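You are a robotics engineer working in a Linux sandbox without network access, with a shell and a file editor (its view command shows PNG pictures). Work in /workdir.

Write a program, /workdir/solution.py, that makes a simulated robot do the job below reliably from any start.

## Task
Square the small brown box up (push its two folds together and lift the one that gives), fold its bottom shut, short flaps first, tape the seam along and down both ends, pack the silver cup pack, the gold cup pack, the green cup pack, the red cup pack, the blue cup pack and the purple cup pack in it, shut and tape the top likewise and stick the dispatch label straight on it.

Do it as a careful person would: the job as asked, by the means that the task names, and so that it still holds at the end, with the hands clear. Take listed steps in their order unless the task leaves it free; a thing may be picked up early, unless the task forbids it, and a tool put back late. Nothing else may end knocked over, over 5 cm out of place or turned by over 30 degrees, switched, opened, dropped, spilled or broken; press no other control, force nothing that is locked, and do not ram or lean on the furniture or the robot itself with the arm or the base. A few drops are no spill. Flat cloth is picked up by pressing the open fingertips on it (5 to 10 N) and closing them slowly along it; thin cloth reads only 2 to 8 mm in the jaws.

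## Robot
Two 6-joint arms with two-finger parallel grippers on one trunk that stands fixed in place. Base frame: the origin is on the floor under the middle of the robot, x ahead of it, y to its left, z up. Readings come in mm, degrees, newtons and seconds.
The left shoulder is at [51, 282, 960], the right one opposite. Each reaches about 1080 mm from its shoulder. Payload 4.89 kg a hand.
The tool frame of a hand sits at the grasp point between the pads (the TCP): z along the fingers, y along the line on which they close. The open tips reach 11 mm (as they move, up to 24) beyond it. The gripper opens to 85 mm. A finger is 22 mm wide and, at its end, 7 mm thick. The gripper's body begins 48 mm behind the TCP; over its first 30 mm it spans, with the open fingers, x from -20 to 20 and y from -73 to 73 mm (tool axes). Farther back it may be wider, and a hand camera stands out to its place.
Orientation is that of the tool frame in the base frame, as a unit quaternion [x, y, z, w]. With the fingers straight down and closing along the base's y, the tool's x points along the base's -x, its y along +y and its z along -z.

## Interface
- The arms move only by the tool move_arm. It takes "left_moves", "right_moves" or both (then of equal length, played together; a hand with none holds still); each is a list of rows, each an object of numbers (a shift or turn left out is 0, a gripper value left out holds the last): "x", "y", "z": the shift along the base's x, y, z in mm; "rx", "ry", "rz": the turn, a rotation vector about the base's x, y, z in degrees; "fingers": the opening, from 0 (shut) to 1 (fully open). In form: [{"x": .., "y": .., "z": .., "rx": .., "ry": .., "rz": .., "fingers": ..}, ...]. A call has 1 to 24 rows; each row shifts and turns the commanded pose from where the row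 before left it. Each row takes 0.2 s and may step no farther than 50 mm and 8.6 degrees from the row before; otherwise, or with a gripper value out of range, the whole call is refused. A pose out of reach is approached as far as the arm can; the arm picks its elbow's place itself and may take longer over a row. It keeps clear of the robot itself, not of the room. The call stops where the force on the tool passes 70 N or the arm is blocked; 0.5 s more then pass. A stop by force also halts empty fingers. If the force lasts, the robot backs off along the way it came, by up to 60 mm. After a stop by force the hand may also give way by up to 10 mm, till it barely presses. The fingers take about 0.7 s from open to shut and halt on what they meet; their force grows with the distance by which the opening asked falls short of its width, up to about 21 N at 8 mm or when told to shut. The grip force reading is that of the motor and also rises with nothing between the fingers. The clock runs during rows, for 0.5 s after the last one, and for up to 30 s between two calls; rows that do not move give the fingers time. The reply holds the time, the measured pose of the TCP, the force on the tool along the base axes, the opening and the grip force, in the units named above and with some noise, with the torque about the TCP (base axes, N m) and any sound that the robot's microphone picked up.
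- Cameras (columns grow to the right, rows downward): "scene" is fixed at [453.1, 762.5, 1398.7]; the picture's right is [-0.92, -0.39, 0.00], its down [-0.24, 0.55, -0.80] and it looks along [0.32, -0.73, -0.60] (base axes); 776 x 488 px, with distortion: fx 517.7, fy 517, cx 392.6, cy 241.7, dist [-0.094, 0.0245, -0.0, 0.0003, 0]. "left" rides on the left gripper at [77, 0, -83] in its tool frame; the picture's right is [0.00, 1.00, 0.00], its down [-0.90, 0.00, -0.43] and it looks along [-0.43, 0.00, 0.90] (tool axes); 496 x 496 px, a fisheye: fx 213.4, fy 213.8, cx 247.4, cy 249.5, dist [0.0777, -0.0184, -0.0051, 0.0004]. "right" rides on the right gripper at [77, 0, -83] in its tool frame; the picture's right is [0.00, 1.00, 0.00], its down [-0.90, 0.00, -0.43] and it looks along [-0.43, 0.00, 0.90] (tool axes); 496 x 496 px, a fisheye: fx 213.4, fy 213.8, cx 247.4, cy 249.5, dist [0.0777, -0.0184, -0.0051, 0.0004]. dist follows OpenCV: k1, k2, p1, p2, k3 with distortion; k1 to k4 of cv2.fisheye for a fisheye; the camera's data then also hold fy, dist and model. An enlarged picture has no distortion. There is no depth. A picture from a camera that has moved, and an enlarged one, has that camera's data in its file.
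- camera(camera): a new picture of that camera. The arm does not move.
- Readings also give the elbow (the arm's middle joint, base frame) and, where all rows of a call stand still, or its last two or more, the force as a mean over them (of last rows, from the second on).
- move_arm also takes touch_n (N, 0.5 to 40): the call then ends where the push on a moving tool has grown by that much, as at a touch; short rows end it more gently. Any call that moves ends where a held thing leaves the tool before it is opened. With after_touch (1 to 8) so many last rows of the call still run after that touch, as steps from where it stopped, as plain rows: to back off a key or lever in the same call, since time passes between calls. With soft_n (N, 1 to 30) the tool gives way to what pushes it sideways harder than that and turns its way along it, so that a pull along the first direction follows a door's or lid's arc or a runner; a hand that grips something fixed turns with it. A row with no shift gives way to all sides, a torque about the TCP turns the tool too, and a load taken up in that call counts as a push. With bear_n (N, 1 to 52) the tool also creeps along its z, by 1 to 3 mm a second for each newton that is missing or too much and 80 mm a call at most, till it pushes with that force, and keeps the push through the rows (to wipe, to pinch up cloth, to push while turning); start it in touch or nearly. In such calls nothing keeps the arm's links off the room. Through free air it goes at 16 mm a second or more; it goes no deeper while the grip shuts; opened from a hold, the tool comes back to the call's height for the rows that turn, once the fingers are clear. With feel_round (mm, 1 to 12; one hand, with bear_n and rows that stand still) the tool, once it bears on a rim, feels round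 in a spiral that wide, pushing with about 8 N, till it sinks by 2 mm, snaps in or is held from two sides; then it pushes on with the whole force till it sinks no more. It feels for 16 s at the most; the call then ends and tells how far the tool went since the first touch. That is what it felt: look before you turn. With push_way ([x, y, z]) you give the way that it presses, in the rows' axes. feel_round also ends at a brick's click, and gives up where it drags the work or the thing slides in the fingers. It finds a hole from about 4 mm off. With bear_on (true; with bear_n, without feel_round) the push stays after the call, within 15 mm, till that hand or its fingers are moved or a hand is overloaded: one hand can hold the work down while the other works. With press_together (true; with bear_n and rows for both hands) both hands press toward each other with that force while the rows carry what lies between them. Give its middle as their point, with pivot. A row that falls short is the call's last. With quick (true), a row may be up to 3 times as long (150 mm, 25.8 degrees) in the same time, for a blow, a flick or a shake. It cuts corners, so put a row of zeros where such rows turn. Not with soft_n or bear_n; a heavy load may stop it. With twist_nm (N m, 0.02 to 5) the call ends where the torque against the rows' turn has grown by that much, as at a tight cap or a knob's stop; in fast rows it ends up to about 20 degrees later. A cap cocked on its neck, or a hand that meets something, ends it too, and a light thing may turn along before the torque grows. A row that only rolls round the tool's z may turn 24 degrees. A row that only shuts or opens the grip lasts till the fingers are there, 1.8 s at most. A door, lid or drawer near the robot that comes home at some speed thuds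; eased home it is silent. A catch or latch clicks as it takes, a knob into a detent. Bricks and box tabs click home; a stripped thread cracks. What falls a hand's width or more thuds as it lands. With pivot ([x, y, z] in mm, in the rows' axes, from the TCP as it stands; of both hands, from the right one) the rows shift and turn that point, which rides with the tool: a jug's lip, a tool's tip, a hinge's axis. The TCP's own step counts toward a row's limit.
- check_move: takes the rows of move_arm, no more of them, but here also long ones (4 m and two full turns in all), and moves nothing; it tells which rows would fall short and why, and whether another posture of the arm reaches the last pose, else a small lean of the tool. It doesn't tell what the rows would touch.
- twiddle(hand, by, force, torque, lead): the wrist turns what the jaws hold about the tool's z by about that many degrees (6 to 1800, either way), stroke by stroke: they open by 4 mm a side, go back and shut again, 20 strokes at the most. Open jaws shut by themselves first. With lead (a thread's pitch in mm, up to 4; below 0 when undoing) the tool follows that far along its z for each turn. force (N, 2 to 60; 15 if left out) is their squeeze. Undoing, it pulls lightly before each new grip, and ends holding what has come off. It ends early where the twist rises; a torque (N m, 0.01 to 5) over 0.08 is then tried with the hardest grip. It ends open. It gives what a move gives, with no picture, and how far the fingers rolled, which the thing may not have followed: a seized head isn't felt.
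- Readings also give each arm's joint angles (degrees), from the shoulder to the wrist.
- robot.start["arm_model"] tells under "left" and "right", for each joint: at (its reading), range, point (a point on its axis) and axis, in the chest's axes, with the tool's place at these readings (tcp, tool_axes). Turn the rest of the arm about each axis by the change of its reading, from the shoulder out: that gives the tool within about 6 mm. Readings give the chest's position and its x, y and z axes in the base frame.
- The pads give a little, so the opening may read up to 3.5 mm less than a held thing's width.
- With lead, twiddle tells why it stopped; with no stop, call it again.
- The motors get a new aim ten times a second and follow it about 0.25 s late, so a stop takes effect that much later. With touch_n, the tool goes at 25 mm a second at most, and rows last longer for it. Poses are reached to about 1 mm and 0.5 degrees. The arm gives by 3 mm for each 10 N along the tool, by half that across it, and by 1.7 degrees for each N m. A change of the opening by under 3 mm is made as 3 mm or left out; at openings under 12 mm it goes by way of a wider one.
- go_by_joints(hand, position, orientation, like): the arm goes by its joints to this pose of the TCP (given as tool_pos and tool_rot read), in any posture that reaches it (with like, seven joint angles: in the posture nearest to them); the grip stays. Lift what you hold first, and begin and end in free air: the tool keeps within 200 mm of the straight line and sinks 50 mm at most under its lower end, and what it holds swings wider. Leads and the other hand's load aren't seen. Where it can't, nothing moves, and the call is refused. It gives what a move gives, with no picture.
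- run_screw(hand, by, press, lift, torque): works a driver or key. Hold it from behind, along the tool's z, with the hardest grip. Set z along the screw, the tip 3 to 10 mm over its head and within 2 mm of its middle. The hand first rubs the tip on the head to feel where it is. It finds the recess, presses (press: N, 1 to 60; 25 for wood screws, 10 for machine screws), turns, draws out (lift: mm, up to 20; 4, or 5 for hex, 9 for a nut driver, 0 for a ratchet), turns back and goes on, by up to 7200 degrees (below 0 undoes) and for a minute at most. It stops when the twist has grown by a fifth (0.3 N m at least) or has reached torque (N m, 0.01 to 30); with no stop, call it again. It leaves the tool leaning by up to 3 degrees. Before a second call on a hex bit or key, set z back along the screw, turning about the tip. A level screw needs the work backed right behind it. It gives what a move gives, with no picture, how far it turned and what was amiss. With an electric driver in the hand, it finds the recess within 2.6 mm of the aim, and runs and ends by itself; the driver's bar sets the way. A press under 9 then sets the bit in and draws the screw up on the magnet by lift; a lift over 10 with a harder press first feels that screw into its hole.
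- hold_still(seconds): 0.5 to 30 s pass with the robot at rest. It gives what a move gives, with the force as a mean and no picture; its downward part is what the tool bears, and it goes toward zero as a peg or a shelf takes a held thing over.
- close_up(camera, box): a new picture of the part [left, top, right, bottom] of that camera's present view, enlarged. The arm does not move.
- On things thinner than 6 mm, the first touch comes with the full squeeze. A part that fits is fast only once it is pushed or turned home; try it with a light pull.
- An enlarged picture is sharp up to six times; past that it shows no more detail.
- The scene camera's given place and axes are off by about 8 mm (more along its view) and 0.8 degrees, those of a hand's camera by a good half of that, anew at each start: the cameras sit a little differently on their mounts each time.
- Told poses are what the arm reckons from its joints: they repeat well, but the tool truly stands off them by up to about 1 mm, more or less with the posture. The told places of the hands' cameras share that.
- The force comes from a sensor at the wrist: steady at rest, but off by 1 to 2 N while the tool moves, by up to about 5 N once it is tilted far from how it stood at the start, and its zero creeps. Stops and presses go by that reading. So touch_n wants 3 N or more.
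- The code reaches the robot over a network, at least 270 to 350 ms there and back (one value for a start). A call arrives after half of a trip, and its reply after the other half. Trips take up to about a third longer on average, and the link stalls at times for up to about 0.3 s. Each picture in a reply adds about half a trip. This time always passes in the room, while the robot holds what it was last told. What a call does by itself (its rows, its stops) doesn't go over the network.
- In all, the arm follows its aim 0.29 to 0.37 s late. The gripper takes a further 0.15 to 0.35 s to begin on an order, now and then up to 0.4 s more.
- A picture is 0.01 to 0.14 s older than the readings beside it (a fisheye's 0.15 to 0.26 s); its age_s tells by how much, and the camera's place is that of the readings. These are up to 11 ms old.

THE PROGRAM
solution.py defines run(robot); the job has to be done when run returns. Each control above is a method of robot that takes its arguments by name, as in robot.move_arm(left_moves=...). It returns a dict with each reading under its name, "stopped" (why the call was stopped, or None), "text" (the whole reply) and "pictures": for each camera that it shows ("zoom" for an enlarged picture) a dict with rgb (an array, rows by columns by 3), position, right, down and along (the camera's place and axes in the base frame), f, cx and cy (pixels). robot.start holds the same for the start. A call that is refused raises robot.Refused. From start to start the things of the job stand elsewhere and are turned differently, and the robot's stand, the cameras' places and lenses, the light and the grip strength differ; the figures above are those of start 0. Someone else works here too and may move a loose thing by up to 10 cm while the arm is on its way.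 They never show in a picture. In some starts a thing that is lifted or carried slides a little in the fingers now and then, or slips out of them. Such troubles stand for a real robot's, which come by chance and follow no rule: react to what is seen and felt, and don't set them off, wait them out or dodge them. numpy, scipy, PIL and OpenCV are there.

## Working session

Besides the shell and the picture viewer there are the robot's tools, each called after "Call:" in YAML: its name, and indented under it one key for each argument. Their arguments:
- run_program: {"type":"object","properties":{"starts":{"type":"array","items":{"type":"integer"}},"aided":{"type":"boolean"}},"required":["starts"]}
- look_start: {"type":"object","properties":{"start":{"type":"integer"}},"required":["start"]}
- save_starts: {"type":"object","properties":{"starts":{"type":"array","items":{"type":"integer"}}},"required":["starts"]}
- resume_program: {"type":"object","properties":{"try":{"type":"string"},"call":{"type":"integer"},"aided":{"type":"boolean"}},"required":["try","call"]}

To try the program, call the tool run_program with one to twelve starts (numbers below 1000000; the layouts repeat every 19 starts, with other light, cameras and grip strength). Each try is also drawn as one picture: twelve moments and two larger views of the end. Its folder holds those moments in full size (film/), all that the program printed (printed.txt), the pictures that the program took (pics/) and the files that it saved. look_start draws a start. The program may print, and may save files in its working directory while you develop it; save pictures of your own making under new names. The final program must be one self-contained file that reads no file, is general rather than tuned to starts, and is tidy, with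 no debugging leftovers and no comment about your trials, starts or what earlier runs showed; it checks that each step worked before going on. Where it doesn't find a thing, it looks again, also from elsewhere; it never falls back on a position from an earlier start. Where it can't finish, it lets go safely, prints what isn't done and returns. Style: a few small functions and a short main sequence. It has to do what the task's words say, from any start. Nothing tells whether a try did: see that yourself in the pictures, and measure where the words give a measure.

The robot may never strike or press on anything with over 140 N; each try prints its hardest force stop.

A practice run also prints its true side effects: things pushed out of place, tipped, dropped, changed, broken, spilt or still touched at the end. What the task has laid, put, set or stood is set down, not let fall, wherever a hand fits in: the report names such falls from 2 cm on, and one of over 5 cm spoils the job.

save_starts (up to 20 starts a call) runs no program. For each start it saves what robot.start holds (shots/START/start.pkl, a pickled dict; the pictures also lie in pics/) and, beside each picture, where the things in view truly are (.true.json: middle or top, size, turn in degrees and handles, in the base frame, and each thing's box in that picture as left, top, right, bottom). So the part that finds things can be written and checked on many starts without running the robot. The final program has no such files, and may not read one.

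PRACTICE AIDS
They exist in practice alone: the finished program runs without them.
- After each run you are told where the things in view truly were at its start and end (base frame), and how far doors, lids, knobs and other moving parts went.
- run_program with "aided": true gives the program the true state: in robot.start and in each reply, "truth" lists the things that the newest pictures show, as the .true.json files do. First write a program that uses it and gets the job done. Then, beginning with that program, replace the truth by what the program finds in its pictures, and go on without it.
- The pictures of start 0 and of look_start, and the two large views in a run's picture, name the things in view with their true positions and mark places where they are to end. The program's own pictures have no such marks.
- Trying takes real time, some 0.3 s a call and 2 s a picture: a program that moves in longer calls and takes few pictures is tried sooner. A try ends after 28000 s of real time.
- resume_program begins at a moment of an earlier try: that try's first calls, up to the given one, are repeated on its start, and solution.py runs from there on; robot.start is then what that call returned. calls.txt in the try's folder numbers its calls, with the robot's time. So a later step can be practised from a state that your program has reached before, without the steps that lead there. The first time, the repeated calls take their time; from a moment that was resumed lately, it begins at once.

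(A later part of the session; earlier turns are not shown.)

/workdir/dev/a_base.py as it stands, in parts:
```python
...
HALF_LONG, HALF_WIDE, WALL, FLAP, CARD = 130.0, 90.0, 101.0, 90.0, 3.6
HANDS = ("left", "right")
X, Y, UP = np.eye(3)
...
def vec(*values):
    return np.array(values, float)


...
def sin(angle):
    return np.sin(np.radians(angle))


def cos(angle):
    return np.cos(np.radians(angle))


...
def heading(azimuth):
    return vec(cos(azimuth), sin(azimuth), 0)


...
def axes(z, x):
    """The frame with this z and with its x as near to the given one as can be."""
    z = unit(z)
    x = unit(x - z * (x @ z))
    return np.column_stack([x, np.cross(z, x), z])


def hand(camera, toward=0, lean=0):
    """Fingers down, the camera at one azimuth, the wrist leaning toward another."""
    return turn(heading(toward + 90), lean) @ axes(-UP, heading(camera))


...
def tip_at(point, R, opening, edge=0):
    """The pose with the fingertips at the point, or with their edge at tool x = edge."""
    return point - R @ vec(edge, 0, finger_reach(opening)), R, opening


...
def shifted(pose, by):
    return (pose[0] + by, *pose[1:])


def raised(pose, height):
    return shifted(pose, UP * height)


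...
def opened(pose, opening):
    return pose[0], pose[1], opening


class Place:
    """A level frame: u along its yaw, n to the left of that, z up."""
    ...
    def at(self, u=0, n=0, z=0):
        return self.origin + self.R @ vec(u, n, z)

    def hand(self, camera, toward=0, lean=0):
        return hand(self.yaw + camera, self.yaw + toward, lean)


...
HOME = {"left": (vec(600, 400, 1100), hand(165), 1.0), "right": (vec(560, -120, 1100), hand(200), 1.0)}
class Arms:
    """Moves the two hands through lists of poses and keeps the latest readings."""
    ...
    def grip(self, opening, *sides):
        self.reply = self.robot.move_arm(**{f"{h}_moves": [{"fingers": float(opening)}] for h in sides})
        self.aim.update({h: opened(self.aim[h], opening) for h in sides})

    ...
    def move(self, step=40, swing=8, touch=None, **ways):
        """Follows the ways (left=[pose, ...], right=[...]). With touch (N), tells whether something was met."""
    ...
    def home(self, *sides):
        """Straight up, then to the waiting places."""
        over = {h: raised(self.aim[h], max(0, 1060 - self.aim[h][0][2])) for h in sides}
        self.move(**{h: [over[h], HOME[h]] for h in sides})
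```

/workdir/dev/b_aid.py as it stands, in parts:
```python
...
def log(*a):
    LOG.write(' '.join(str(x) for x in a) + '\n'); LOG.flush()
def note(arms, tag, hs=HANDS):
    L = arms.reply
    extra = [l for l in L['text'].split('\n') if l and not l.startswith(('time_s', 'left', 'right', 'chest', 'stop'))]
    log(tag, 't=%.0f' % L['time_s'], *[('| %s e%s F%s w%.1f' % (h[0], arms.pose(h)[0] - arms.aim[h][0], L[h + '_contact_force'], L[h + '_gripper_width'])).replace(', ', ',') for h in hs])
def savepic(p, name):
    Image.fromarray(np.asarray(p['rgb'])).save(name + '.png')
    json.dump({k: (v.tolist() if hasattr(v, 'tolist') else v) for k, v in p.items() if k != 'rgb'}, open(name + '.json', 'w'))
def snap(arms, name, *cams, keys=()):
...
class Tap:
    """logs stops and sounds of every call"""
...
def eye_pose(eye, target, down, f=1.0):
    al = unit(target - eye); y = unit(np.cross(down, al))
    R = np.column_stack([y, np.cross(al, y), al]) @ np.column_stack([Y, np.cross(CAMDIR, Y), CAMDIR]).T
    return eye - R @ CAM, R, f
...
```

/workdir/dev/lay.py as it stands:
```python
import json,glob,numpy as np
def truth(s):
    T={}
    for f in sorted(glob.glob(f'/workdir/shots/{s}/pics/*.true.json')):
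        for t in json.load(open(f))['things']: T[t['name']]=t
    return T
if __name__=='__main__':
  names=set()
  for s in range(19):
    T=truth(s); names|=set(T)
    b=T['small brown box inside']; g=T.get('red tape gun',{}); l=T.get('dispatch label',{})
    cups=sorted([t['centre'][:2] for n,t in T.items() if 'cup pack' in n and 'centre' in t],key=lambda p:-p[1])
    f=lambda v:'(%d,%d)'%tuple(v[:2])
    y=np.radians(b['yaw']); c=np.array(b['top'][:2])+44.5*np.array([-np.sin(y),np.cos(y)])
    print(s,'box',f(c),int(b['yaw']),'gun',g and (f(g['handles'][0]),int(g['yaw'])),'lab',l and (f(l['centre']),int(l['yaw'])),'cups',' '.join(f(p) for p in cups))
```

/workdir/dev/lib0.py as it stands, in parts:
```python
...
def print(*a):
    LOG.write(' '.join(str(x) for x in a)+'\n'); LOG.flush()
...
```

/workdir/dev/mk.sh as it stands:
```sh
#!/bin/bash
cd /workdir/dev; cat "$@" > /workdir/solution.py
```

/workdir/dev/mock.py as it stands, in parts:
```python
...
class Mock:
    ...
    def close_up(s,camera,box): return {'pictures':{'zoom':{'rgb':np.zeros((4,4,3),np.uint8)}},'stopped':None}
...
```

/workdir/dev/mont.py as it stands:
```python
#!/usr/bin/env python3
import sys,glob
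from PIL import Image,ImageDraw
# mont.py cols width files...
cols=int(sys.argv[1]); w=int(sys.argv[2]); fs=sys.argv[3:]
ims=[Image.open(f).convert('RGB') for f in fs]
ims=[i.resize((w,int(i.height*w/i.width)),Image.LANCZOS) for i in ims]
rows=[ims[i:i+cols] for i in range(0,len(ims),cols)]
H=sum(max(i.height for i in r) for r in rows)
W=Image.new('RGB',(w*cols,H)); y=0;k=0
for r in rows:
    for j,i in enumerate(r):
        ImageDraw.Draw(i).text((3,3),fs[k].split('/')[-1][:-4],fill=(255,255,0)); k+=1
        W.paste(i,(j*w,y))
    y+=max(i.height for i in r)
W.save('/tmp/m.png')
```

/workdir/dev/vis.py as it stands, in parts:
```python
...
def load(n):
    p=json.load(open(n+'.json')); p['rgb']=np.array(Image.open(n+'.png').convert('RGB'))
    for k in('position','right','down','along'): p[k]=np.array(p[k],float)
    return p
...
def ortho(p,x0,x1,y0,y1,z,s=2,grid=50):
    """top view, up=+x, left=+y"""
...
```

```bash
cd /workdir/dev
cat > m11.py <<'EOF'

def pinch(point, yaw, pitch, opening, side=1):
    R = axes(heading(yaw) * cos(pitch) - UP * sin(pitch), side * heading(yaw + 90))
    return tip_at(point, R, opening)

def zoom(arms, name, cam='left', box=(170, 170, 330, 330)):
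    r = arms.robot.close_up(camera=cam, box=list(box)); savepic(r['pictures']['zoom'], name)
    T = {t['name']: t for t in r.get('truth', []) or []}
    t = T.get('dispatch label', {}); log('   ', name, t.get('centre'), t.get('yaw'), t.get('tilt'), t.get('size'))

def run(robot):
    arms = Arms(Tap(robot))
    box = Place(704.5, 146, 844.6, 36)
    lab = Place(940, -130, 815, 0)
    arms.move(left=[eye_pose(vec(820, 110, 990), vec(900, -130, 815), UP)])
    P = 20
    arms.move(right=[pinch(lab.at(-120, 0, 100), 0, P, 0.35, -1), pinch(lab.at(-80, 0, 10), 0, P, 0.35, -1)])
    arms.move(right=[pinch(lab.at(-40, 0, -3), 0, P, 0.35, -1)], step=8)
    zoom(arms, 'l0'); snap(arms, 'l0', 'right')
    arms.grip(0, 'right'); note(arms, 'shut', ['right'])
    zoom(arms, 'l1')
    arms.move(right=[pinch(lab.at(-40, 0, 7), 0, P, 0, -1)], step=3); note(arms, 'up10', ['right'])
    zoom(arms, 'l2')
    arms.move(right=[pinch(lab.at(-45, 0, 30), 0, P, 0, -1)], step=5); note(arms, 'up30', ['right'])
    zoom(arms, 'l3')
    arms.move(right=[pinch(lab.at(-100, 0, 60), 0, P, 0, -1)], step=8); note(arms, 'back', ['right'])
    zoom(arms, 'l4', box=(130, 130, 370, 370)); snap(arms, 'l4', 'right')
    arms.move(right=[pinch(lab.at(-180, 0, 90), 0, P, 0, -1)], step=15); note(arms, 'back', ['right'])
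    snap(arms, 'l5', 'right', 'left', keys=['label'])
MOCK_START = {h: HOME[h][:2] for h in HANDS}
EOF
./mk.sh a_base.py b_aid.py c_steps.py m11.py; ./py mock.py | cut -c1-170
```

```text
1 l p[854   7 956] q[ 12  50  54 120  65 -56] step7 s5=0.90 e54..91 clear 70 Lw3/fore
2 r p[ 838 -130  833] q[ 15  62  88 219 104 -85] step12 s5=0.90 e87..103 clear -31 Rw1/cups
3 r p[ 878 -130  820] q[ 14  66  80 215 104 -85] step1 s5=0.97 e80..87 clear -45 Rw2/cups
4 r p[ 878 -130  820] q[ 14  66  80 215 104 -85] step0 s5=0.97 e80..80 clear -45 Rw2/cups
5 r p[ 877 -130  830] q[ 14  65  80 215 104 -85] step0 s5=0.97 e80..80 clear -45 Rw2/cups
6 r p[ 872 -130  853] q[ 15  62  82 214 104 -85] step1 s5=0.97 e81..82 clear -43 Rw2/cups
7 r p[ 817 -130  883] q[ 16  55  93 217 105 -84] step1 s5=0.97 e84..93 clear -21 Rw2/cups
8 r p[ 737 -130  913] q[ 18  46 107 223 107 -84] step2 s5=0.96 e96..107 clear 25 Rw1/cups
```

Call:
resume_program:
  try: "030_start20"
  call: 365
  aided: true

```text
start 20: the program ran to its end; ended at 804 s after 17 calls; force stops 0; side effects: cups label is still touched; picture: runs/033_start20/film.png
truly, at the start (base frame, mm): small brown box middle [765.0, 290.0, 742.0], turned -90.0 degrees; silver cup pack middle [615.0, -101.0, 774.0], turned -43.0 degrees; small brown box inside top [720.0, 290.0, 833.0], turned -90.0 degrees; gold cup pack middle [734.0, -74.0, 774.0], turned -174.0 degrees; green cup pack middle [830.0, -95.0, 774.0], turned -81.0 degrees; red cup pack middle [652.0, -217.0, 774.0], turned -124.0 degrees; blue cup pack middle [813.0, -228.0, 774.0], turned 87.0 degrees; purple cup pack middle [910.0, -250.0, 774.0], turned -121.0 degrees; dispatch label middle [940.0, -130.0, 815.0], turned -90.0 degrees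; small brown box back bottom flap middle [669.0, 110.0, 752.0], turned to 0.0 degrees (shut 90.0, open 0.0); small brown box front bottom flap middle [669.0, 290.0, 742.0], turned to 0.0 degrees (shut 90.0, open 0.0); small brown box left bottom flap middle [673.0, 330.0, 749.0], turned to 0.0 degrees (shut 90.0, open 0.0); small brown box right bottom flap middle [673.0, 70.0, 745.0], turned to -0.0 degrees (shut 90.0, open 0.0); small brown box back wall middle [765.0, 110.0, 752.0], turned to 178.0 degrees (shut 90.0, open 0.0); label feeder middle [966.0, -130.0, 777.0], turned -90.0 degrees; small brown box left wall middle [765.0, 330.0, 749.0], turned to 2.0 degrees (shut 90.0, open 0.0)
truly, at the end (base frame, mm): small brown box middle [650.0, 220.0, 792.0], turned 36.0 degrees; dispatch label middle [791.0, -130.0, 881.0], turned -90.0 degrees; small brown box back top flap middle [735.0, 111.0, 843.0], turned to 90.2 degrees (shut 90.0, open 0.0); small brown box back wall middle [762.0, 74.0, 792.0], turned to 91.3 degrees (shut 90.0, open 0.0); small brown box right top flap middle [776.0, 197.0, 837.0], turned to 92.5 degrees (shut 90.0, open 0.0); label feeder middle [966.0, -130.0, 777.0], turned -90.0 degrees; small brown box left top flap middle [636.0, 96.0, 839.0], turned to 90.0 degrees (shut 90.0, open 0.0); small brown box left wall middle [600.0, 68.0, 792.0], turned to 88.7 degrees (shut 90.0, open 0.0); small brown box front top flap middle [677.0, 183.0, 843.0], turned to 90.1 degrees (shut 90.0, open 0.0); small brown box right wall middle [813.0, 225.0, 792.0], turned to 88.7 degrees (shut 90.0, open 0.0); small brown box front bottom flap middle [677.0, 183.0, 742.0], turned to 90.0 degrees (shut 90.0, open 0.0); carton leaflet middle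 [1084.0, 220.0, 873.0], turned -90.0 degrees
truly, parts that move: small brown box back bottom flap turns from 90 (shut) to 0 (open) degrees: 0 at the start, 0 to 90 on the way, 90 at the end; small brown box front bottom flap turns from 90 (shut) to 0 (open) degrees: 0 at the start, 0 to 90 on the way, 90 at the end; small brown box left bottom flap turns from 90 (shut) to 0 (open) degrees: 0 at the start, 0 to 0 on the way, 0 at the end; small brown box right bottom flap turns from 90 (shut) to 0 (open) degrees: -0 at the start, -0 to -0 on the way, -0 at the end; small brown box back wall turns from 90 (shut) to 0 (open) degrees: 178 at the start, 91.3 to 178 on the way, 91.3 at the end; small brown box left wall turns from 90 (shut) to 0 (open) degrees: 2 at the start, 2 to 88.7 on the way, 88.7 at the end; small brown box front top flap turns from 90 (shut) to 0 (open) degrees: 90.1 at the start, 90.1 to 90.1 on the way, 90.1 at the end; small brown box left top flap turns from 90 (shut) to 0 (open) degrees: 90 at the start, 90 to 90 on the way, 90 at the end
```

```bash
cd /workdir/runs/033_start20; cat log.txt | cut -c1-200; ../../dev/py ../../dev/mont.py 4 400 l0.png l1.png l2.png l3.png l4.png l0_r.png l4_r.png l5_l.png
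```

```text
    l0 [940.0, -130.0, 815.0] -90.0 0 [91.0, 114.0, 0.0]
   l0 btf=90.2 bw=91.3 fbf=90.0 ftf=90.1 ltf=90.0 lw=88.7 rtf=92.5 rw=88.7 | in None None | front [650.0, 220.0, 792.0] 36.0 90
shut t=791 | r e[ 1.2 -0.4  8.4] F[2.1,-5.6,13.6] w0.7
    l1 [941.0, -130.0, 821.0] -90.0 0 [91.0, 114.0, 0.0]
up10 t=794 | r e[ 2.7 -0.1 -0. ] F[3.1,-6.0,-0.5] w0.4
    l2 [941.0, -130.0, 822.0] -90.0 0 [91.0, 114.0, 0.0]
up30 t=796 | r e[ 0.3 -0.3 -0.6] F[-1.6,-5.2,-2.1] w0.4
    l3 [932.0, -130.0, 833.0] -90.0 20 [91.0, 114.0, 0.0]
back t=800 | r e[ 0.6  0.3 -0. ] F[-1.3,-5.4,-2.4] w0.4
    l4 [872.0, -129.0, 852.0] -90.0 35 [91.0, 114.0, 0.0]
   l4 bbf=90.0 btf=90.2 bw=91.3 fbf=90.0 ftf=90.1 ltf=90.0 lw=88.7 rtf=92.5 rw=88.7 | in None None | front [650.0, 220.0, 792.0] 36.0 90
back t=803 | r e[ 0.3 -0.4 -0.3] F[-0.9,-5.3,-2.1] w0.4
   l5 btf=90.2 bw=91.3 fbf=90.0 ftf=90.1 ltf=90.0 lw=88.7 rtf=92.5 rw=88.7 | in None None | front [650.0, 220.0, 792.0] 36.0 90
    T dispatch label {'centre': [791.0, -130.0, 881.0], 'size': [91.0, 114.0, 0.0], 'yaw': -90.0, 'tilt': 35}
    T label feeder {'centre': [966.0, -130.0, 777.0], 'size': [120.0, 118.0, 75.0], 'yaw': -90.0, 'tilt': 0}
```

View /tmp/m.png

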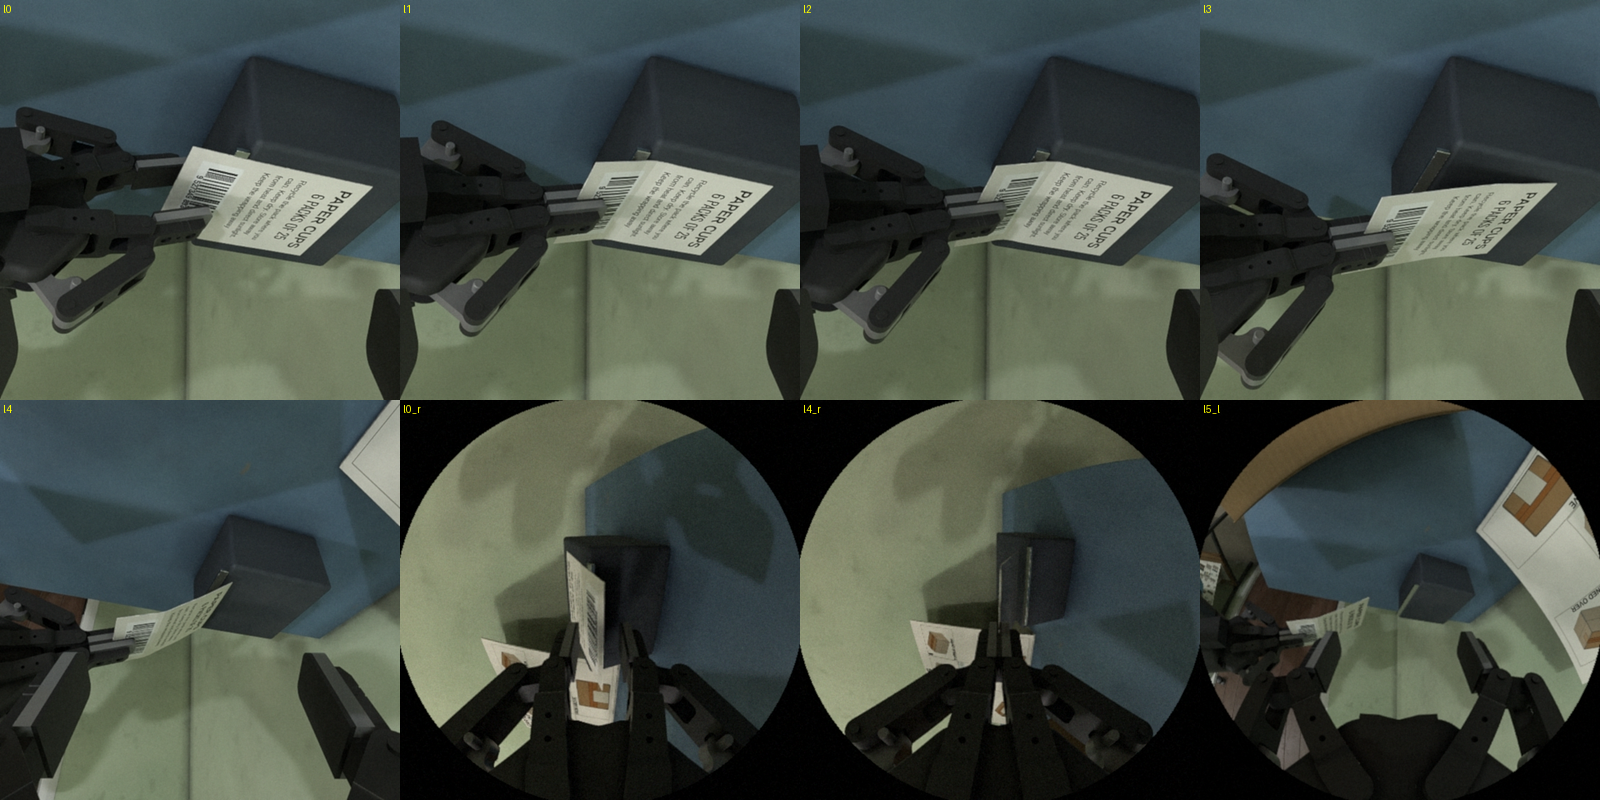

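```bash
cd /workdir/dev
tail -4 ../runs/033_start20/calls.txt
sed -n '1,/^def run/p' m11.py | head -n -1 > m12.py; cat >> m12.py <<'EOF'
def run(robot):
    arms = Arms(Tap(robot))
    box = Place(704.5, 146, 844.6 + CARD, 36)
    N = 40
    def hold(u, h, pitch, opening=0):
        return pinch(box.at(u, N, h), box.yaw, pitch, opening, -1)
    arms.move(left=[eye_pose(box.at(0, 260, 110), box.at(-10, N, 10), UP)])
    arms.move(right=[raised(opened(arms.aim['right'], 0), 60), hold(-25, 100, 20)], step=25, swing=5)
    arms.move(right=[hold(-25, 65, 20)], step=8); B=(150, 150, 350, 350)
    zoom(arms, 'l0', box=B)
    arms.move(right=[hold(-27, 50, 20)], step=3); note(arms, 'a', ['right'])
    zoom(arms, 'l1', box=B)
    arms.move(right=[hold(-35, 34, 26)], step=3); note(arms, 'b', ['right'])
    zoom(arms, 'l2', box=B)
    arms.move(right=[hold(-39, 20, 32)], step=3); note(arms, 'c', ['right'])
    zoom(arms, 'l3', box=B)
    arms.move(right=[hold(-40, 13, 36)], step=3); note(arms, 'd', ['right'])
    zoom(arms, 'l4', box=B); snap(arms, 'l4', 'right')
MOCK_START = {'left': eye_pose(vec(820, 110, 990), vec(900, -130, 815), UP)[:2], 'right': pinch(vec(760, -130, 905), 0, 20, 0, -1)[:2]}
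EOF
./mk.sh a_base.py b_aid.py c_steps.py m12.py; ./py mock.py | cut -c1-170
```

```text
379 800.6 s camera
380 803.2 s move_arm
381 803.5 s camera
382 804.2 s camera
1 l p[613 263 944] q[-13  10 125 151  53 -64] step12 s5=0.80 e66..125 clear 59 Rpalm/cups
2 r p[643 150 956] q[ 35  46  97 213  89 -91] step3 s5=0.96 e97..108 clear 60 Rw3/fore
3 r p[643 150 921] q[ 35  50  97 216  89 -91] step1 s5=1.00 e97..97 clear 59 Rw3/fore
4 r p[641 149 906] q[ 35  51  97 218  89 -91] step0 s5=1.00 e97..97 clear 58 Rw3/fore
5 r p[635 145 893] q[ 35  49  98 211  89 -91] step1 s5=1.00 e97..98 clear 58 Rw3/fore
6 r p[633 143 881] q[ 35  47  98 204  89 -91] step2 s5=1.00 e98..98 clear 62 Rw3/fore
7 r p[633 143 875] q[ 35  46  98 198  89 -91] step3 s5=1.00 e98..98 clear 67 Rw3/fore
```

Call:
resume_program:
  try: "033_start20"
  call: 380
  aided: true

```text
start 20: the program ran to its end; ended at 824 s after 13 calls; force stops 0; side effects: cups label is still touched; picture: runs/034_start20/film.png
truly, at the start (base frame, mm): small brown box middle [765.0, 290.0, 742.0], turned -90.0 degrees; silver cup pack middle [615.0, -101.0, 774.0], turned -43.0 degrees; small brown box inside top [720.0, 290.0, 833.0], turned -90.0 degrees; gold cup pack middle [734.0, -74.0, 774.0], turned -174.0 degrees; green cup pack middle [830.0, -95.0, 774.0], turned -81.0 degrees; red cup pack middle [652.0, -217.0, 774.0], turned -124.0 degrees; blue cup pack middle [813.0, -228.0, 774.0], turned 87.0 degrees; purple cup pack middle [910.0, -250.0, 774.0], turned -121.0 degrees; dispatch label middle [940.0, -130.0, 815.0], turned -90.0 degrees; small brown box back bottom flap middle [669.0, 110.0, 752.0], turned to 0.0 degrees (shut 90.0, open 0.0); small brown box front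 bottom flap middle [669.0, 290.0, 742.0], turned to 0.0 degrees (shut 90.0, open 0.0); small brown box left bottom flap middle [673.0, 330.0, 749.0], turned to 0.0 degrees (shut 90.0, open 0.0); small brown box right bottom flap middle [673.0, 70.0, 745.0], turned to -0.0 degrees (shut 90.0, open 0.0); small brown box back wall middle [765.0, 110.0, 752.0], turned to 178.0 degrees (shut 90.0, open 0.0); label feeder middle [966.0, -130.0, 777.0], turned -90.0 degrees; small brown box left wall middle [765.0, 330.0, 749.0], turned to 2.0 degrees (shut 90.0, open 0.0)
truly, at the end (base frame, mm): small brown box middle [650.0, 219.0, 792.0], turned 36.0 degrees; dispatch label middle [680.0, 178.0, 858.0], turned -54.0 degrees; small brown box left top flap middle [636.0, 96.0, 839.0], turned to 90.0 degrees (shut 90.0, open 0.0); small brown box front top flap middle [677.0, 182.0, 843.0], turned to 90.1 degrees (shut 90.0, open 0.0); small brown box back top flap middle [735.0, 110.0, 843.0], turned to 90.2 degrees (shut 90.0, open 0.0); small brown box left wall middle [600.0, 68.0, 792.0], turned to 88.7 degrees (shut 90.0, open 0.0); small brown box front bottom flap middle [677.0, 182.0, 742.0], turned to 90.0 degrees (shut 90.0, open 0.0); small brown box right top flap middle [776.0, 197.0, 837.0], turned to 92.5 degrees (shut 90.0, open 0.0); small brown box back wall middle [762.0, 73.0, 792.0], turned to 91.3 degrees (shut 90.0, open 0.0); small brown box right wall middle [812.0, 224.0, 792.0], turned to 88.7 degrees (shut 90.0, open 0.0); red tape gun middle [793.0, 538.0, 769.0], turned -13.0 degrees; label feeder middle [966.0, -130.0, 777.0], turned -90.0 degrees
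truly, parts that move: small brown box back bottom flap turns from 90 (shut) to 0 (open) degrees: 0 at the start, 0 to 0 on the way, 0 at the end; small brown box front bottom flap turns from 90 (shut) to 0 (open) degrees: 0 at the start, 0 to 90 on the way, 90 at the end; small brown box left bottom flap turns from 90 (shut) to 0 (open) degrees: 0 at the start, 0 to 0 on the way, 0 at the end; small brown box right bottom flap turns from 90 (shut) to 0 (open) degrees: -0 at the start, -0 to -0 on the way, -0 at the end; small brown box back wall turns from 90 (shut) to 0 (open) degrees: 178 at the start, 91.3 to 178 on the way, 91.3 at the end; small brown box left wall turns from 90 (shut) to 0 (open) degrees: 2 at the start, 2 to 88.7 on the way, 88.7 at the end; small brown box front top flap turns from 90 (shut) to 0 (open) degrees: 90.1 at the start, 90.1 to 90.1 on the way, 90.1 at the end; small brown box left top flap turns from 90 (shut) to 0 (open) degrees: 90 at the start, 90 to 90 on the way, 90 at the end
```

```bash
cd /workdir/runs/034_start20; cat log.txt | cut -c1-200; tail -3 calls.txt; ../../dev/py ../../dev/mont.py 3 500 l0.png l1.png l2.png l3.png l4.png l4_r.png
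```

```text
    l0 [685.0, 182.0, 889.0] -54.0 35 [91.0, 114.0, 0.0]
a t=815 | r e[-0.1  0.3 -0.2] F[-2.9,-6.4,1.0] w0.4
    l1 [683.0, 181.0, 875.0] -54.0 35 [91.0, 114.0, 0.0]
b t=818 | r e[ 0.7  0.1 -0.4] F[-2.9,-5.6,1.0] w0.4
    l2 [682.0, 179.0, 867.0] -54.0 24 [91.0, 114.0, 0.0]
c t=820 | r e[ 0.7  0.9 -0.6] F[-2.9,-5.5,1.0] w0.4
    l3 [680.0, 179.0, 861.0] -54.0 16 [91.0, 114.0, 0.0]
d t=822 | r e[ 0.6  0.4 -0.6] F[-2.0,-4.7,0.7] w0.4
    l4 [680.0, 178.0, 858.0] -54.0 3 [91.0, 114.0, 0.0]
   l4 btf=90.2 bw=91.3 fbf=90.0 ftf=90.1 ltf=90.0 lw=88.7 rtf=92.5 rw=88.7 | in None None | front [650.0, 219.0, 792.0] 36.0 90
391 822.5 s move_arm
392 822.9 s close_up
393 823.6 s camera
```

View /tmp/m.png

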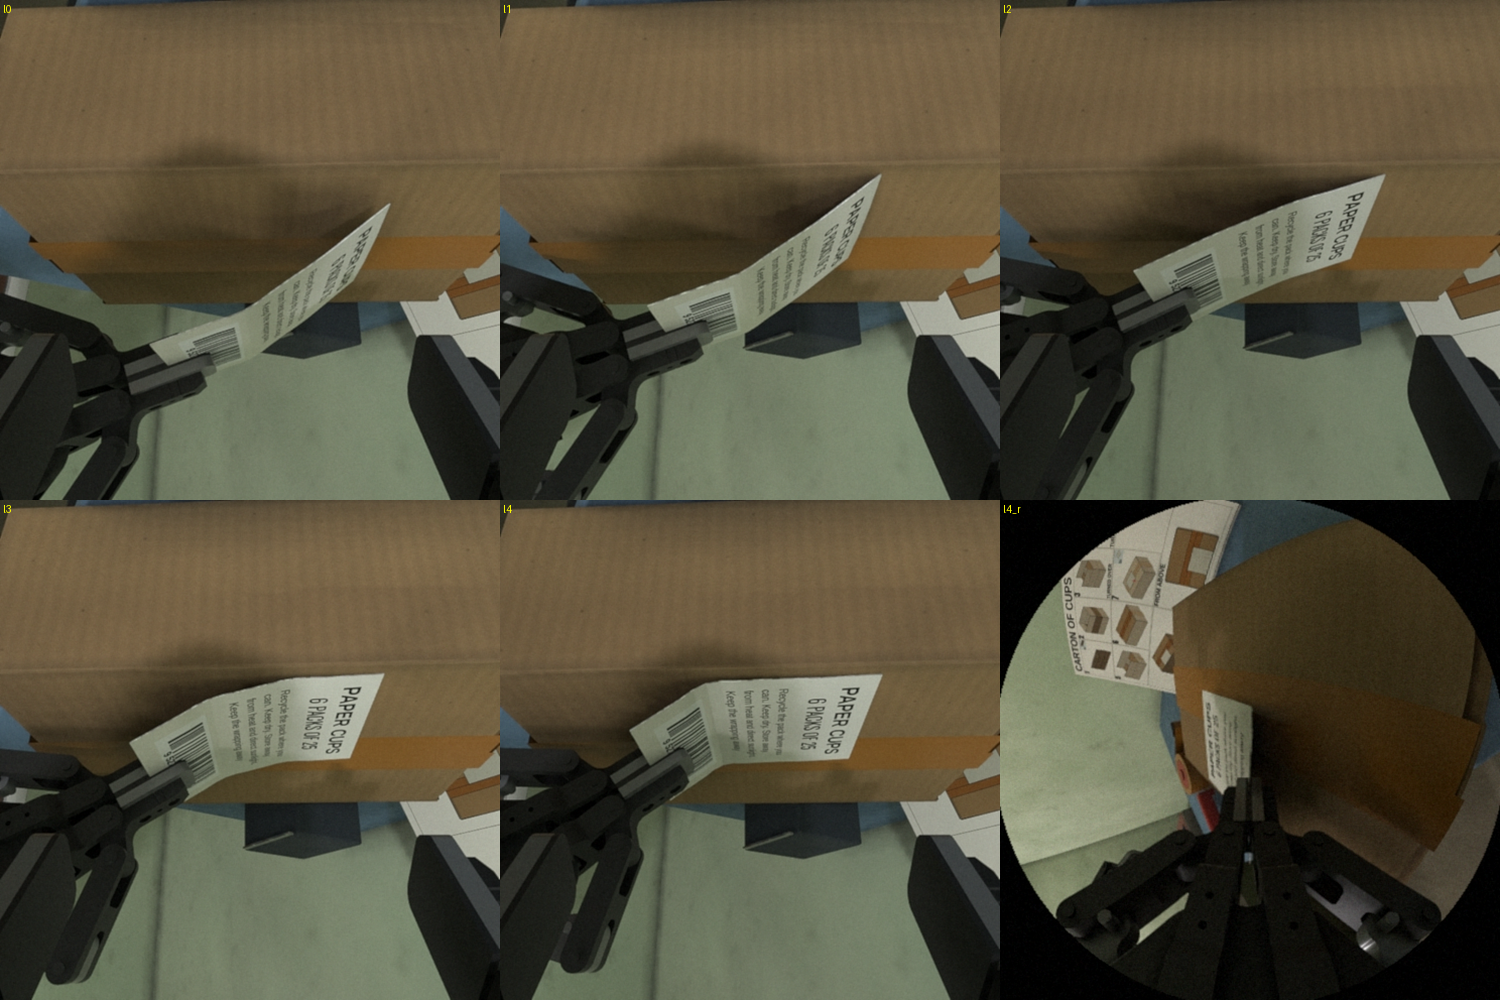

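```bash
cd /workdir/dev; sed -n '1,/^def run/p' m11.py | head -n -1 > m13.py; cat >> m13.py <<'EOF'
def run(robot):
    arms = Arms(Tap(robot))
    box = Place(704.5, 146, 844.6 + CARD, 36)
    N = 40
    def hold(u, h, pitch, opening=0):
        return pinch(box.at(u, N, h), box.yaw, pitch, opening, -1)
    def dab(u, h, opening=0.6):
        return tip_at(box.at(u, N, h), box.hand(0), opening)
    arms.aim['right'] = hold(-40, 13, 36)
    arms.move(left=[shifted(dab(40, 110), 90 * box.n), dab(40, 60), dab(40, 8)])
    arms.move(left=[dab(40, -5)], step=3); note(arms, 'press')
    arms.move(left=[dab(40, 6), dab(14, 6), dab(14, -5)], step=6); note(arms, 'press')
    zoom(arms, 'l0', 'left', (150, 150, 350, 350))
    arms.move(right=[hold(-36, 19, 36)], step=3)
    arms.grip(0.18, 'right'); note(arms, 'open')
    zoom(arms, 'l1', 'scene', (330, 150, 600, 350))
    arms.move(right=[hold(-50, 22, 36, 0.18)], step=3); note(arms, 'pull')
    zoom(arms, 'l2', 'right', (150, 200, 350, 400))
    arms.move(right=[hold(-75, 28, 36, 0.18)], step=4); note(arms, 'pull')
    zoom(arms, 'l3', 'right', (150, 200, 350, 400))
    arms.move(right=[hold(-150, 60, 30, 0.18)], step=20); note(arms, 'pull')
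    zoom(arms, 'l4', 'right', (150, 200, 350, 400))
    for u in (-8, -28, -48):
        arms.move(left=[raised(arms.aim['left'], 15), dab(u, 10), dab(u, -5)], step=6); note(arms, 'press', ['left'])
    arms.home('left', 'right')
    arms.move(left=[eye_pose(box.at(0, 260, 70), box.at(-10, N, 0), UP)])
    zoom(arms, 'l5', box=(170, 170, 330, 330))
    arms.home('left')
    snap(arms, 'z', 'left', 'right', 'scene', keys=['label'])
MOCK_START = {'left': eye_pose(vec(552, 356, 958), vec(680, 180, 858), UP)[:2], 'right': pinch(vec(648, 155, 861), 36, 36, 0, -1)[:2]}
EOF
./mk.sh a_base.py b_aid.py c_steps.py m13.py; ./py mock.py | cut -c1-170
```

```text
1 l p[713 202 878] q[   7   34   86  120   90 -137] step8 s5=0.82 e83..122 clear 45 Lpalm/Rf2
2 l p[713 202 865] q[   7   34   87  121   90 -137] step0 s5=1.00 e86..87 clear 39 Lpalm/Rf2
3 l p[692 187 865] q[   9   33   90  123   90 -135] step1 s5=1.00 e86..90 clear 17 Lpalm/Rf2
4 r p[636 146 881] q[ 35  46  97 197  89 -91] step0 s5=1.00 e97..98 clear 41 Lw3/Rf2
5 r p[636 146 881] q[ 35  46  97 197  89 -91] step0 s5=1.00 e97..97 clear 39 Lw3/Rf2
6 r p[624 138 884] q[ 35  44 100 198  89 -91] step1 s5=1.00 e98..100 clear 41 Lw3/Rf2
7 r p[604 123 890] q[ 35  42 104 200  89 -91] step1 s5=1.00 e100..104 clear 53 Lw3/Rf2
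8 r p[542  78 920] q[ 34  35 118 214  88 -91] step3 s5=1.00 e107..118 clear 60 Rw3/fore
9 l p[675 174 865] q[  10   31   92  123   90 -134] step1 s5=1.00 e89..92 clear 60 Rw3/fore
10 l p[658 162 865] q[  11   30   94  124   90 -133] step1 s5=1.00 e91..94 clear 60 Rw3/fore
11 l p[642 150 865] q[  13   29   96  125   90 -131] step1 s5=1.00 e93..96 clear 60 Rw3/fore
12 l p[ 600  400 1100] q[-12   5  92  96  90 -27] step6 s5=1.00 e79..94 r p[ 559 -120 1100] q[18 10 85 95 90 -2] step7 s5=0.97 e85..118 clear 62 Rw3/fore
13 l p[614 262 918] q[-16  15 129 162  46 -65] step8 s5=0.72 e98..129 clear 67 Lw3/fore
14 l p[ 600  400 1100] q[-12   5  92  96  90 -27] step6 s5=0.72 e92..127 clear 67 Lw3/fore
```

Call:
resume_program:
  try: "034_start20"
  call: 391
  aided: true

```text
start 20: the program ran to its end; ended at 868 s after 23 calls; force stops 0; side effects: none; picture: runs/035_start20/film.png
truly, at the start (base frame, mm): small brown box middle [765.0, 290.0, 742.0], turned -90.0 degrees; silver cup pack middle [615.0, -101.0, 774.0], turned -43.0 degrees; small brown box inside top [720.0, 290.0, 833.0], turned -90.0 degrees; gold cup pack middle [734.0, -74.0, 774.0], turned -174.0 degrees; green cup pack middle [830.0, -95.0, 774.0], turned -81.0 degrees; red cup pack middle [652.0, -217.0, 774.0], turned -124.0 degrees; blue cup pack middle [813.0, -228.0, 774.0], turned 87.0 degrees; purple cup pack middle [910.0, -250.0, 774.0], turned -121.0 degrees; dispatch label middle [940.0, -130.0, 815.0], turned -90.0 degrees; small brown box back bottom flap middle [669.0, 110.0, 752.0], turned to 0.0 degrees (shut 90.0, open 0.0); small brown box front bottom flap middle [669.0, 290.0, 742.0], turned to 0.0 degrees (shut 90.0, open 0.0); small brown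 box left bottom flap middle [673.0, 330.0, 749.0], turned to 0.0 degrees (shut 90.0, open 0.0); small brown box right bottom flap middle [673.0, 70.0, 745.0], turned to -0.0 degrees (shut 90.0, open 0.0); small brown box back wall middle [765.0, 110.0, 752.0], turned to 178.0 degrees (shut 90.0, open 0.0); label feeder middle [966.0, -130.0, 777.0], turned -90.0 degrees; small brown box left wall middle [765.0, 330.0, 749.0], turned to 2.0 degrees (shut 90.0, open 0.0)
truly, at the end (base frame, mm): small brown box middle [648.0, 218.0, 792.0], turned 37.0 degrees; dispatch label middle [675.0, 175.0, 845.0], turned -53.0 degrees; small brown box front top flap middle [675.0, 181.0, 843.0], turned to 90.1 degrees (shut 90.0, open 0.0); small brown box left top flap middle [635.0, 94.0, 839.0], turned to 89.9 degrees (shut 90.0, open 0.0); small brown box left wall middle [599.0, 66.0, 792.0], turned to 88.7 degrees (shut 90.0, open 0.0); small brown box right top flap middle [774.0, 196.0, 837.0], turned to 92.5 degrees (shut 90.0, open 0.0); small brown box back top flap middle [734.0, 109.0, 843.0], turned to 90.2 degrees (shut 90.0, open 0.0); small brown box right wall middle [810.0, 224.0, 792.0], turned to 88.7 degrees (shut 90.0, open 0.0); small brown box back wall middle [761.0, 73.0, 793.0], turned to 91.3 degrees (shut 90.0, open 0.0); red tape gun middle [793.0, 538.0, 769.0], turned -13.0 degrees; small brown box front bottom flap middle [676.0, 181.0, 742.0], turned to 90.0 degrees (shut 90.0, open 0.0)
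truly, parts that move: small brown box back bottom flap turns from 90 (shut) to 0 (open) degrees: 0 at the start, 0 to 90 on the way, 90 at the end; small brown box front bottom flap turns from 90 (shut) to 0 (open) degrees: 0 at the start, 0 to 90 on the way, 90 at the end; small brown box left bottom flap turns from 90 (shut) to 0 (open) degrees: 0 at the start, 0 to 89.7 on the way, 89.7 at the end; small brown box right bottom flap turns from 90 (shut) to 0 (open) degrees: -0 at the start, -0 to -0 on the way, -0 at the end; small brown box back wall turns from 90 (shut) to 0 (open) degrees: 178 at the start, 91.3 to 178 on the way, 91.3 at the end; small brown box left wall turns from 90 (shut) to 0 (open) degrees: 2 at the start, 2 to 88.7 on the way, 88.7 at the end; small brown box back top flap turns from 90 (shut) to 0 (open) degrees: 90.2 at the start, 90.2 to 90.2 on the way, 90.2 at the end; small brown box right top flap turns from 90 (shut) to 0 (open) degrees: 92.5 at the start, 92.5 to 92.5 on the way, 92.5 at the end
```

```bash
cd /workdir/runs/035_start20; cat log.txt | cut -c1-200; tail -3 calls.txt; ../../dev/py ../../dev/mont.py 3 500 l0.png l1.png l2.png l3.png l4.png l5.png
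```

```text
press t=829 | l e[ 0.5 -0.7  0.8] F[-0.4,0.1,0.3] w51.1 | r e[ 0.5  0.4 -0.4] F[-3.3,-5.3,0.7] w0.4
press t=832 | l e[ 0.9 -0.3  1.9] F[-0.8,0.2,3.3] w51.1 | r e[ 0.4  0.4 -0.5] F[-2.6,-5.2,-0.4] w0.4
    l0 [680.0, 178.0, 858.0] -54.0 6 [91.0, 114.0, 0.0]
open t=836 | l e[ 0.6 -0.4  0.7] F[-0.8,-0.2,0.8] w51.1 | r e[-1.3 -1.  -0.4] F[-2.7,-5.5,0.4] w16.0
    l1 [679.0, 177.0, 858.0] -53.0 0 [91.0, 114.0, 0.0]
pull t=839 | l e[ 0.8 -0.3  0.7] F[-0.1,0.0,0.5] w51.1 | r e[ 1.   0.1 -0.3] F[-2.6,-5.1,0.5] w16.0
    l2 [678.0, 176.0, 856.0] -53.0 0 [91.0, 114.0, 0.0]
pull t=842 | l e[ 0.8 -0.3  0.7] F[-0.1,0.1,0.1] w51.1 | r e[ 1.3  0.5 -0.1] F[-2.6,-4.6,0.3] w16.0
    l3 [675.0, 175.0, 845.0] -53.0 0 [91.0, 114.0, 0.0]
pull t=844 | l e[ 0.8 -0.4  0.8] F[0.4,0.4,0.4] w51.1 | r e[ 0.6  0.5 -0.3] F[-2.7,-5.8,0.6] w16.0
    l4 [675.0, 175.0, 845.0] -53.0 0 [91.0, 114.0, 0.0]
press t=848 | l e[ 0.7 -0.2  0.9] F[-0.2,-0.2,0.1] w51.1
press t=851 | l e[ 1.  -0.2  0.7] F[-1.0,0.0,1.1] w51.1
press t=854 | l e[ 0.8 -0.1  0.9] F[-0.6,0.1,0.7] w51.1
    l5 [675.0, 175.0, 845.0] -53.0 0 [91.0, 114.0, 0.0]
   z btf=90.2 bw=91.3 fbf=90.0 ftf=90.1 ltf=89.9 lw=88.7 rtf=92.5 rw=88.7 | in None None | front [648.0, 218.0, 792.0] 37.0 90
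    T dispatch label {'centre': [675.0, 175.0, 845.0], 'size': [91.0, 114.0, 0.0], 'yaw': -53.0, 'tilt': 0}
412 866.3 s camera
413 867.0 s camera
414 867.7 s camera
```

View /tmp/m.png

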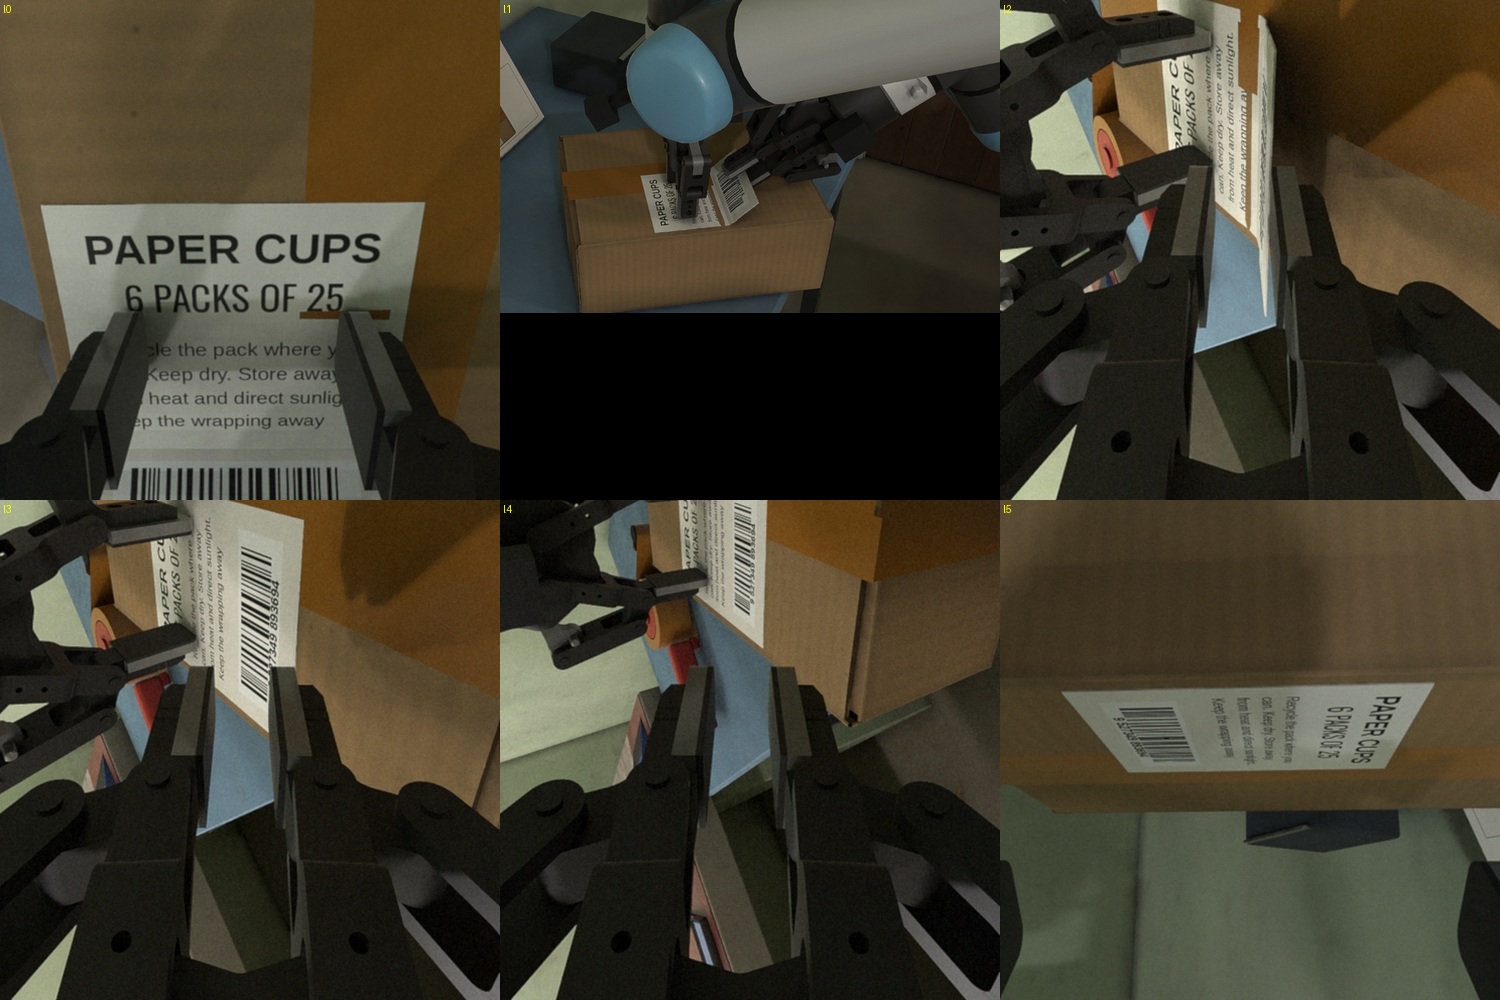

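```bash
cd /workdir/dev
cat > /tmp/t.py <<'EOF'
from lay import *
for s in range(19):
    T=truth(s); b=T.get('small brown box'); L=T.get('carton leaflet'); f=T.get('label feeder'); l=T.get('dispatch label'); g=T.get('red tape gun')
    cups=[T[c+' cup pack']['centre'][:2] if c+' cup pack' in T else None for c in 'silver gold green red blue purple'.split()]
    q=lambda t:t and '(%d,%d)%d'%(*t['centre'][:2],t['yaw'])
    print(s,'box',q(b),'leaf',q(L),'lab',q(l),'gun',q(g),' '.join('(%d,%d)'%tuple(c) if c else '-' for c in cups))
print(truth(1)['carton leaflet']); print(sorted(truth(1)))
EOF
./py /tmp/t.py
```

```text
0 box (687,269)-75 leaf None lab (962,-104)-86 gun None (686,-85) (975,-240) (842,-99) (664,-228) (749,-203) (829,-188)
1 box (765,290)-90 leaf None lab (940,-130)-90 gun None (615,-101) (734,-74) (830,-95) (652,-217) (813,-228) (910,-250)
2 box (693,362)-85 leaf None lab (971,-72)-70 gun None (624,-11) (708,-19) (827,-28) (611,-173) (721,-110) (811,-124)
3 box (765,290)-90 leaf None lab (940,-130)-90 gun None (612,-75) (745,-95) (824,-76) (670,-216) (913,-230) (777,-171)
4 box None leaf None lab (1044,-36)-115 gun None (676,-17) (778,-77) (902,-61) (680,-104) (709,-189) (873,-148)
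5 box (752,251)-90 leaf None lab (1008,-129)-85 gun None (703,-103) (838,-208) (844,-101) (675,-177) (740,-262) (838,-293)
6 box (765,290)-90 leaf None lab (940,-130)-90 gun None (679,-92) (745,-95) (854,-76) (607,-210) (738,-208) (872,-250)
7 box (765,290)-90 leaf None lab (940,-130)-90 gun None (660,-95) (747,-85) (865,-61) (624,-207) (744,-206) (825,-215)
8 box (800,281)-105 leaf None lab (992,-115)-65 gun None (717,-67) (763,-253) (822,-76) (641,-173) (780,-174) (883,-223)
9 box (771,325)-97 leaf None lab (1019,-60)-81 gun None (704,-60) (789,-72) (907,-69) (712,-161) (815,-154) (895,-155)
10 box (811,244)-106 leaf None lab (1019,-190)-77 gun None (671,-139) (897,-177) (674,-264) (906,-275) (803,-262) (769,-183)
11 box (728,224)-85 leaf None lab (1004,-177)-69 gun None (700,-181) (794,-181) (787,-273) (695,-271) (876,-214) (886,-288)
12 box (762,245)-68 leaf None lab (1037,-180)-62 gun None (670,-156) (761,-145) (864,-121) (691,-241) (778,-228) (888,-278)
13 box (811,254)-101 leaf None lab (993,-183)-79 gun None (647,-120) (787,-117) (882,-278) (679,-233) (773,-232) (945,-40)
14 box None leaf None lab (961,-125)-66 gun None (669,-92) (780,-52) (853,-52) (633,-219) (715,-174) (892,-247)
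15 box (755,263)-93 leaf None lab (1061,-137)-87 gun None (791,-225) (721,-80) (901,-189) (683,-179) (701,-282) (946,-273)
16 box (738,287)-73 leaf None lab (950,-127)-82 gun None (715,-165) (743,-66) (977,-238) (837,-112) (639,-84) (830,-206)
17 box None leaf None lab (945,-146)-88 gun None (650,-120) (743,-124) (824,-280) (644,-245) (737,-233) (838,-190)
18 box None leaf None lab (940,-80)-90 gun None (610,-33) (745,-45) (847,-21) (684,-158) (767,-121) (840,-152)Traceback (most recent call last):
  File "/tmp/t.py", line 7, in <module>
    print(truth(1)['carton leaflet']); print(sorted(truth(1)))
          ~~~~~~~~^^^^^^^^^^^^^^^^^^
KeyError: 'carton leaflet'
```

```bash
cd /workdir/dev; cat > /tmp/t.py <<'EOF'
from vis import *
ims=[]
for s in range(19):
    L=load(f'/workdir/shots/{s}/pics/000_left'); R=load(f'/workdir/shots/{s}/pics/000_right')
    a=ortho(L,500,1200,50,800,740,0.42,100); b=ortho(R,500,1200,-400,50,740,0.42,100)
    im=np.hstack([a,b]); cv2.putText(im,str(s),(20,40),0,.8,(255,0,0),2); ims.append(im)
ims.append(ims[0]*0)
Image.fromarray(np.vstack([np.hstack(ims[i:i+4]) for i in range(0,20,4)])).save('/tmp/m.png')
EOF
./py /tmp/t.py
```

```text
(no output)
```

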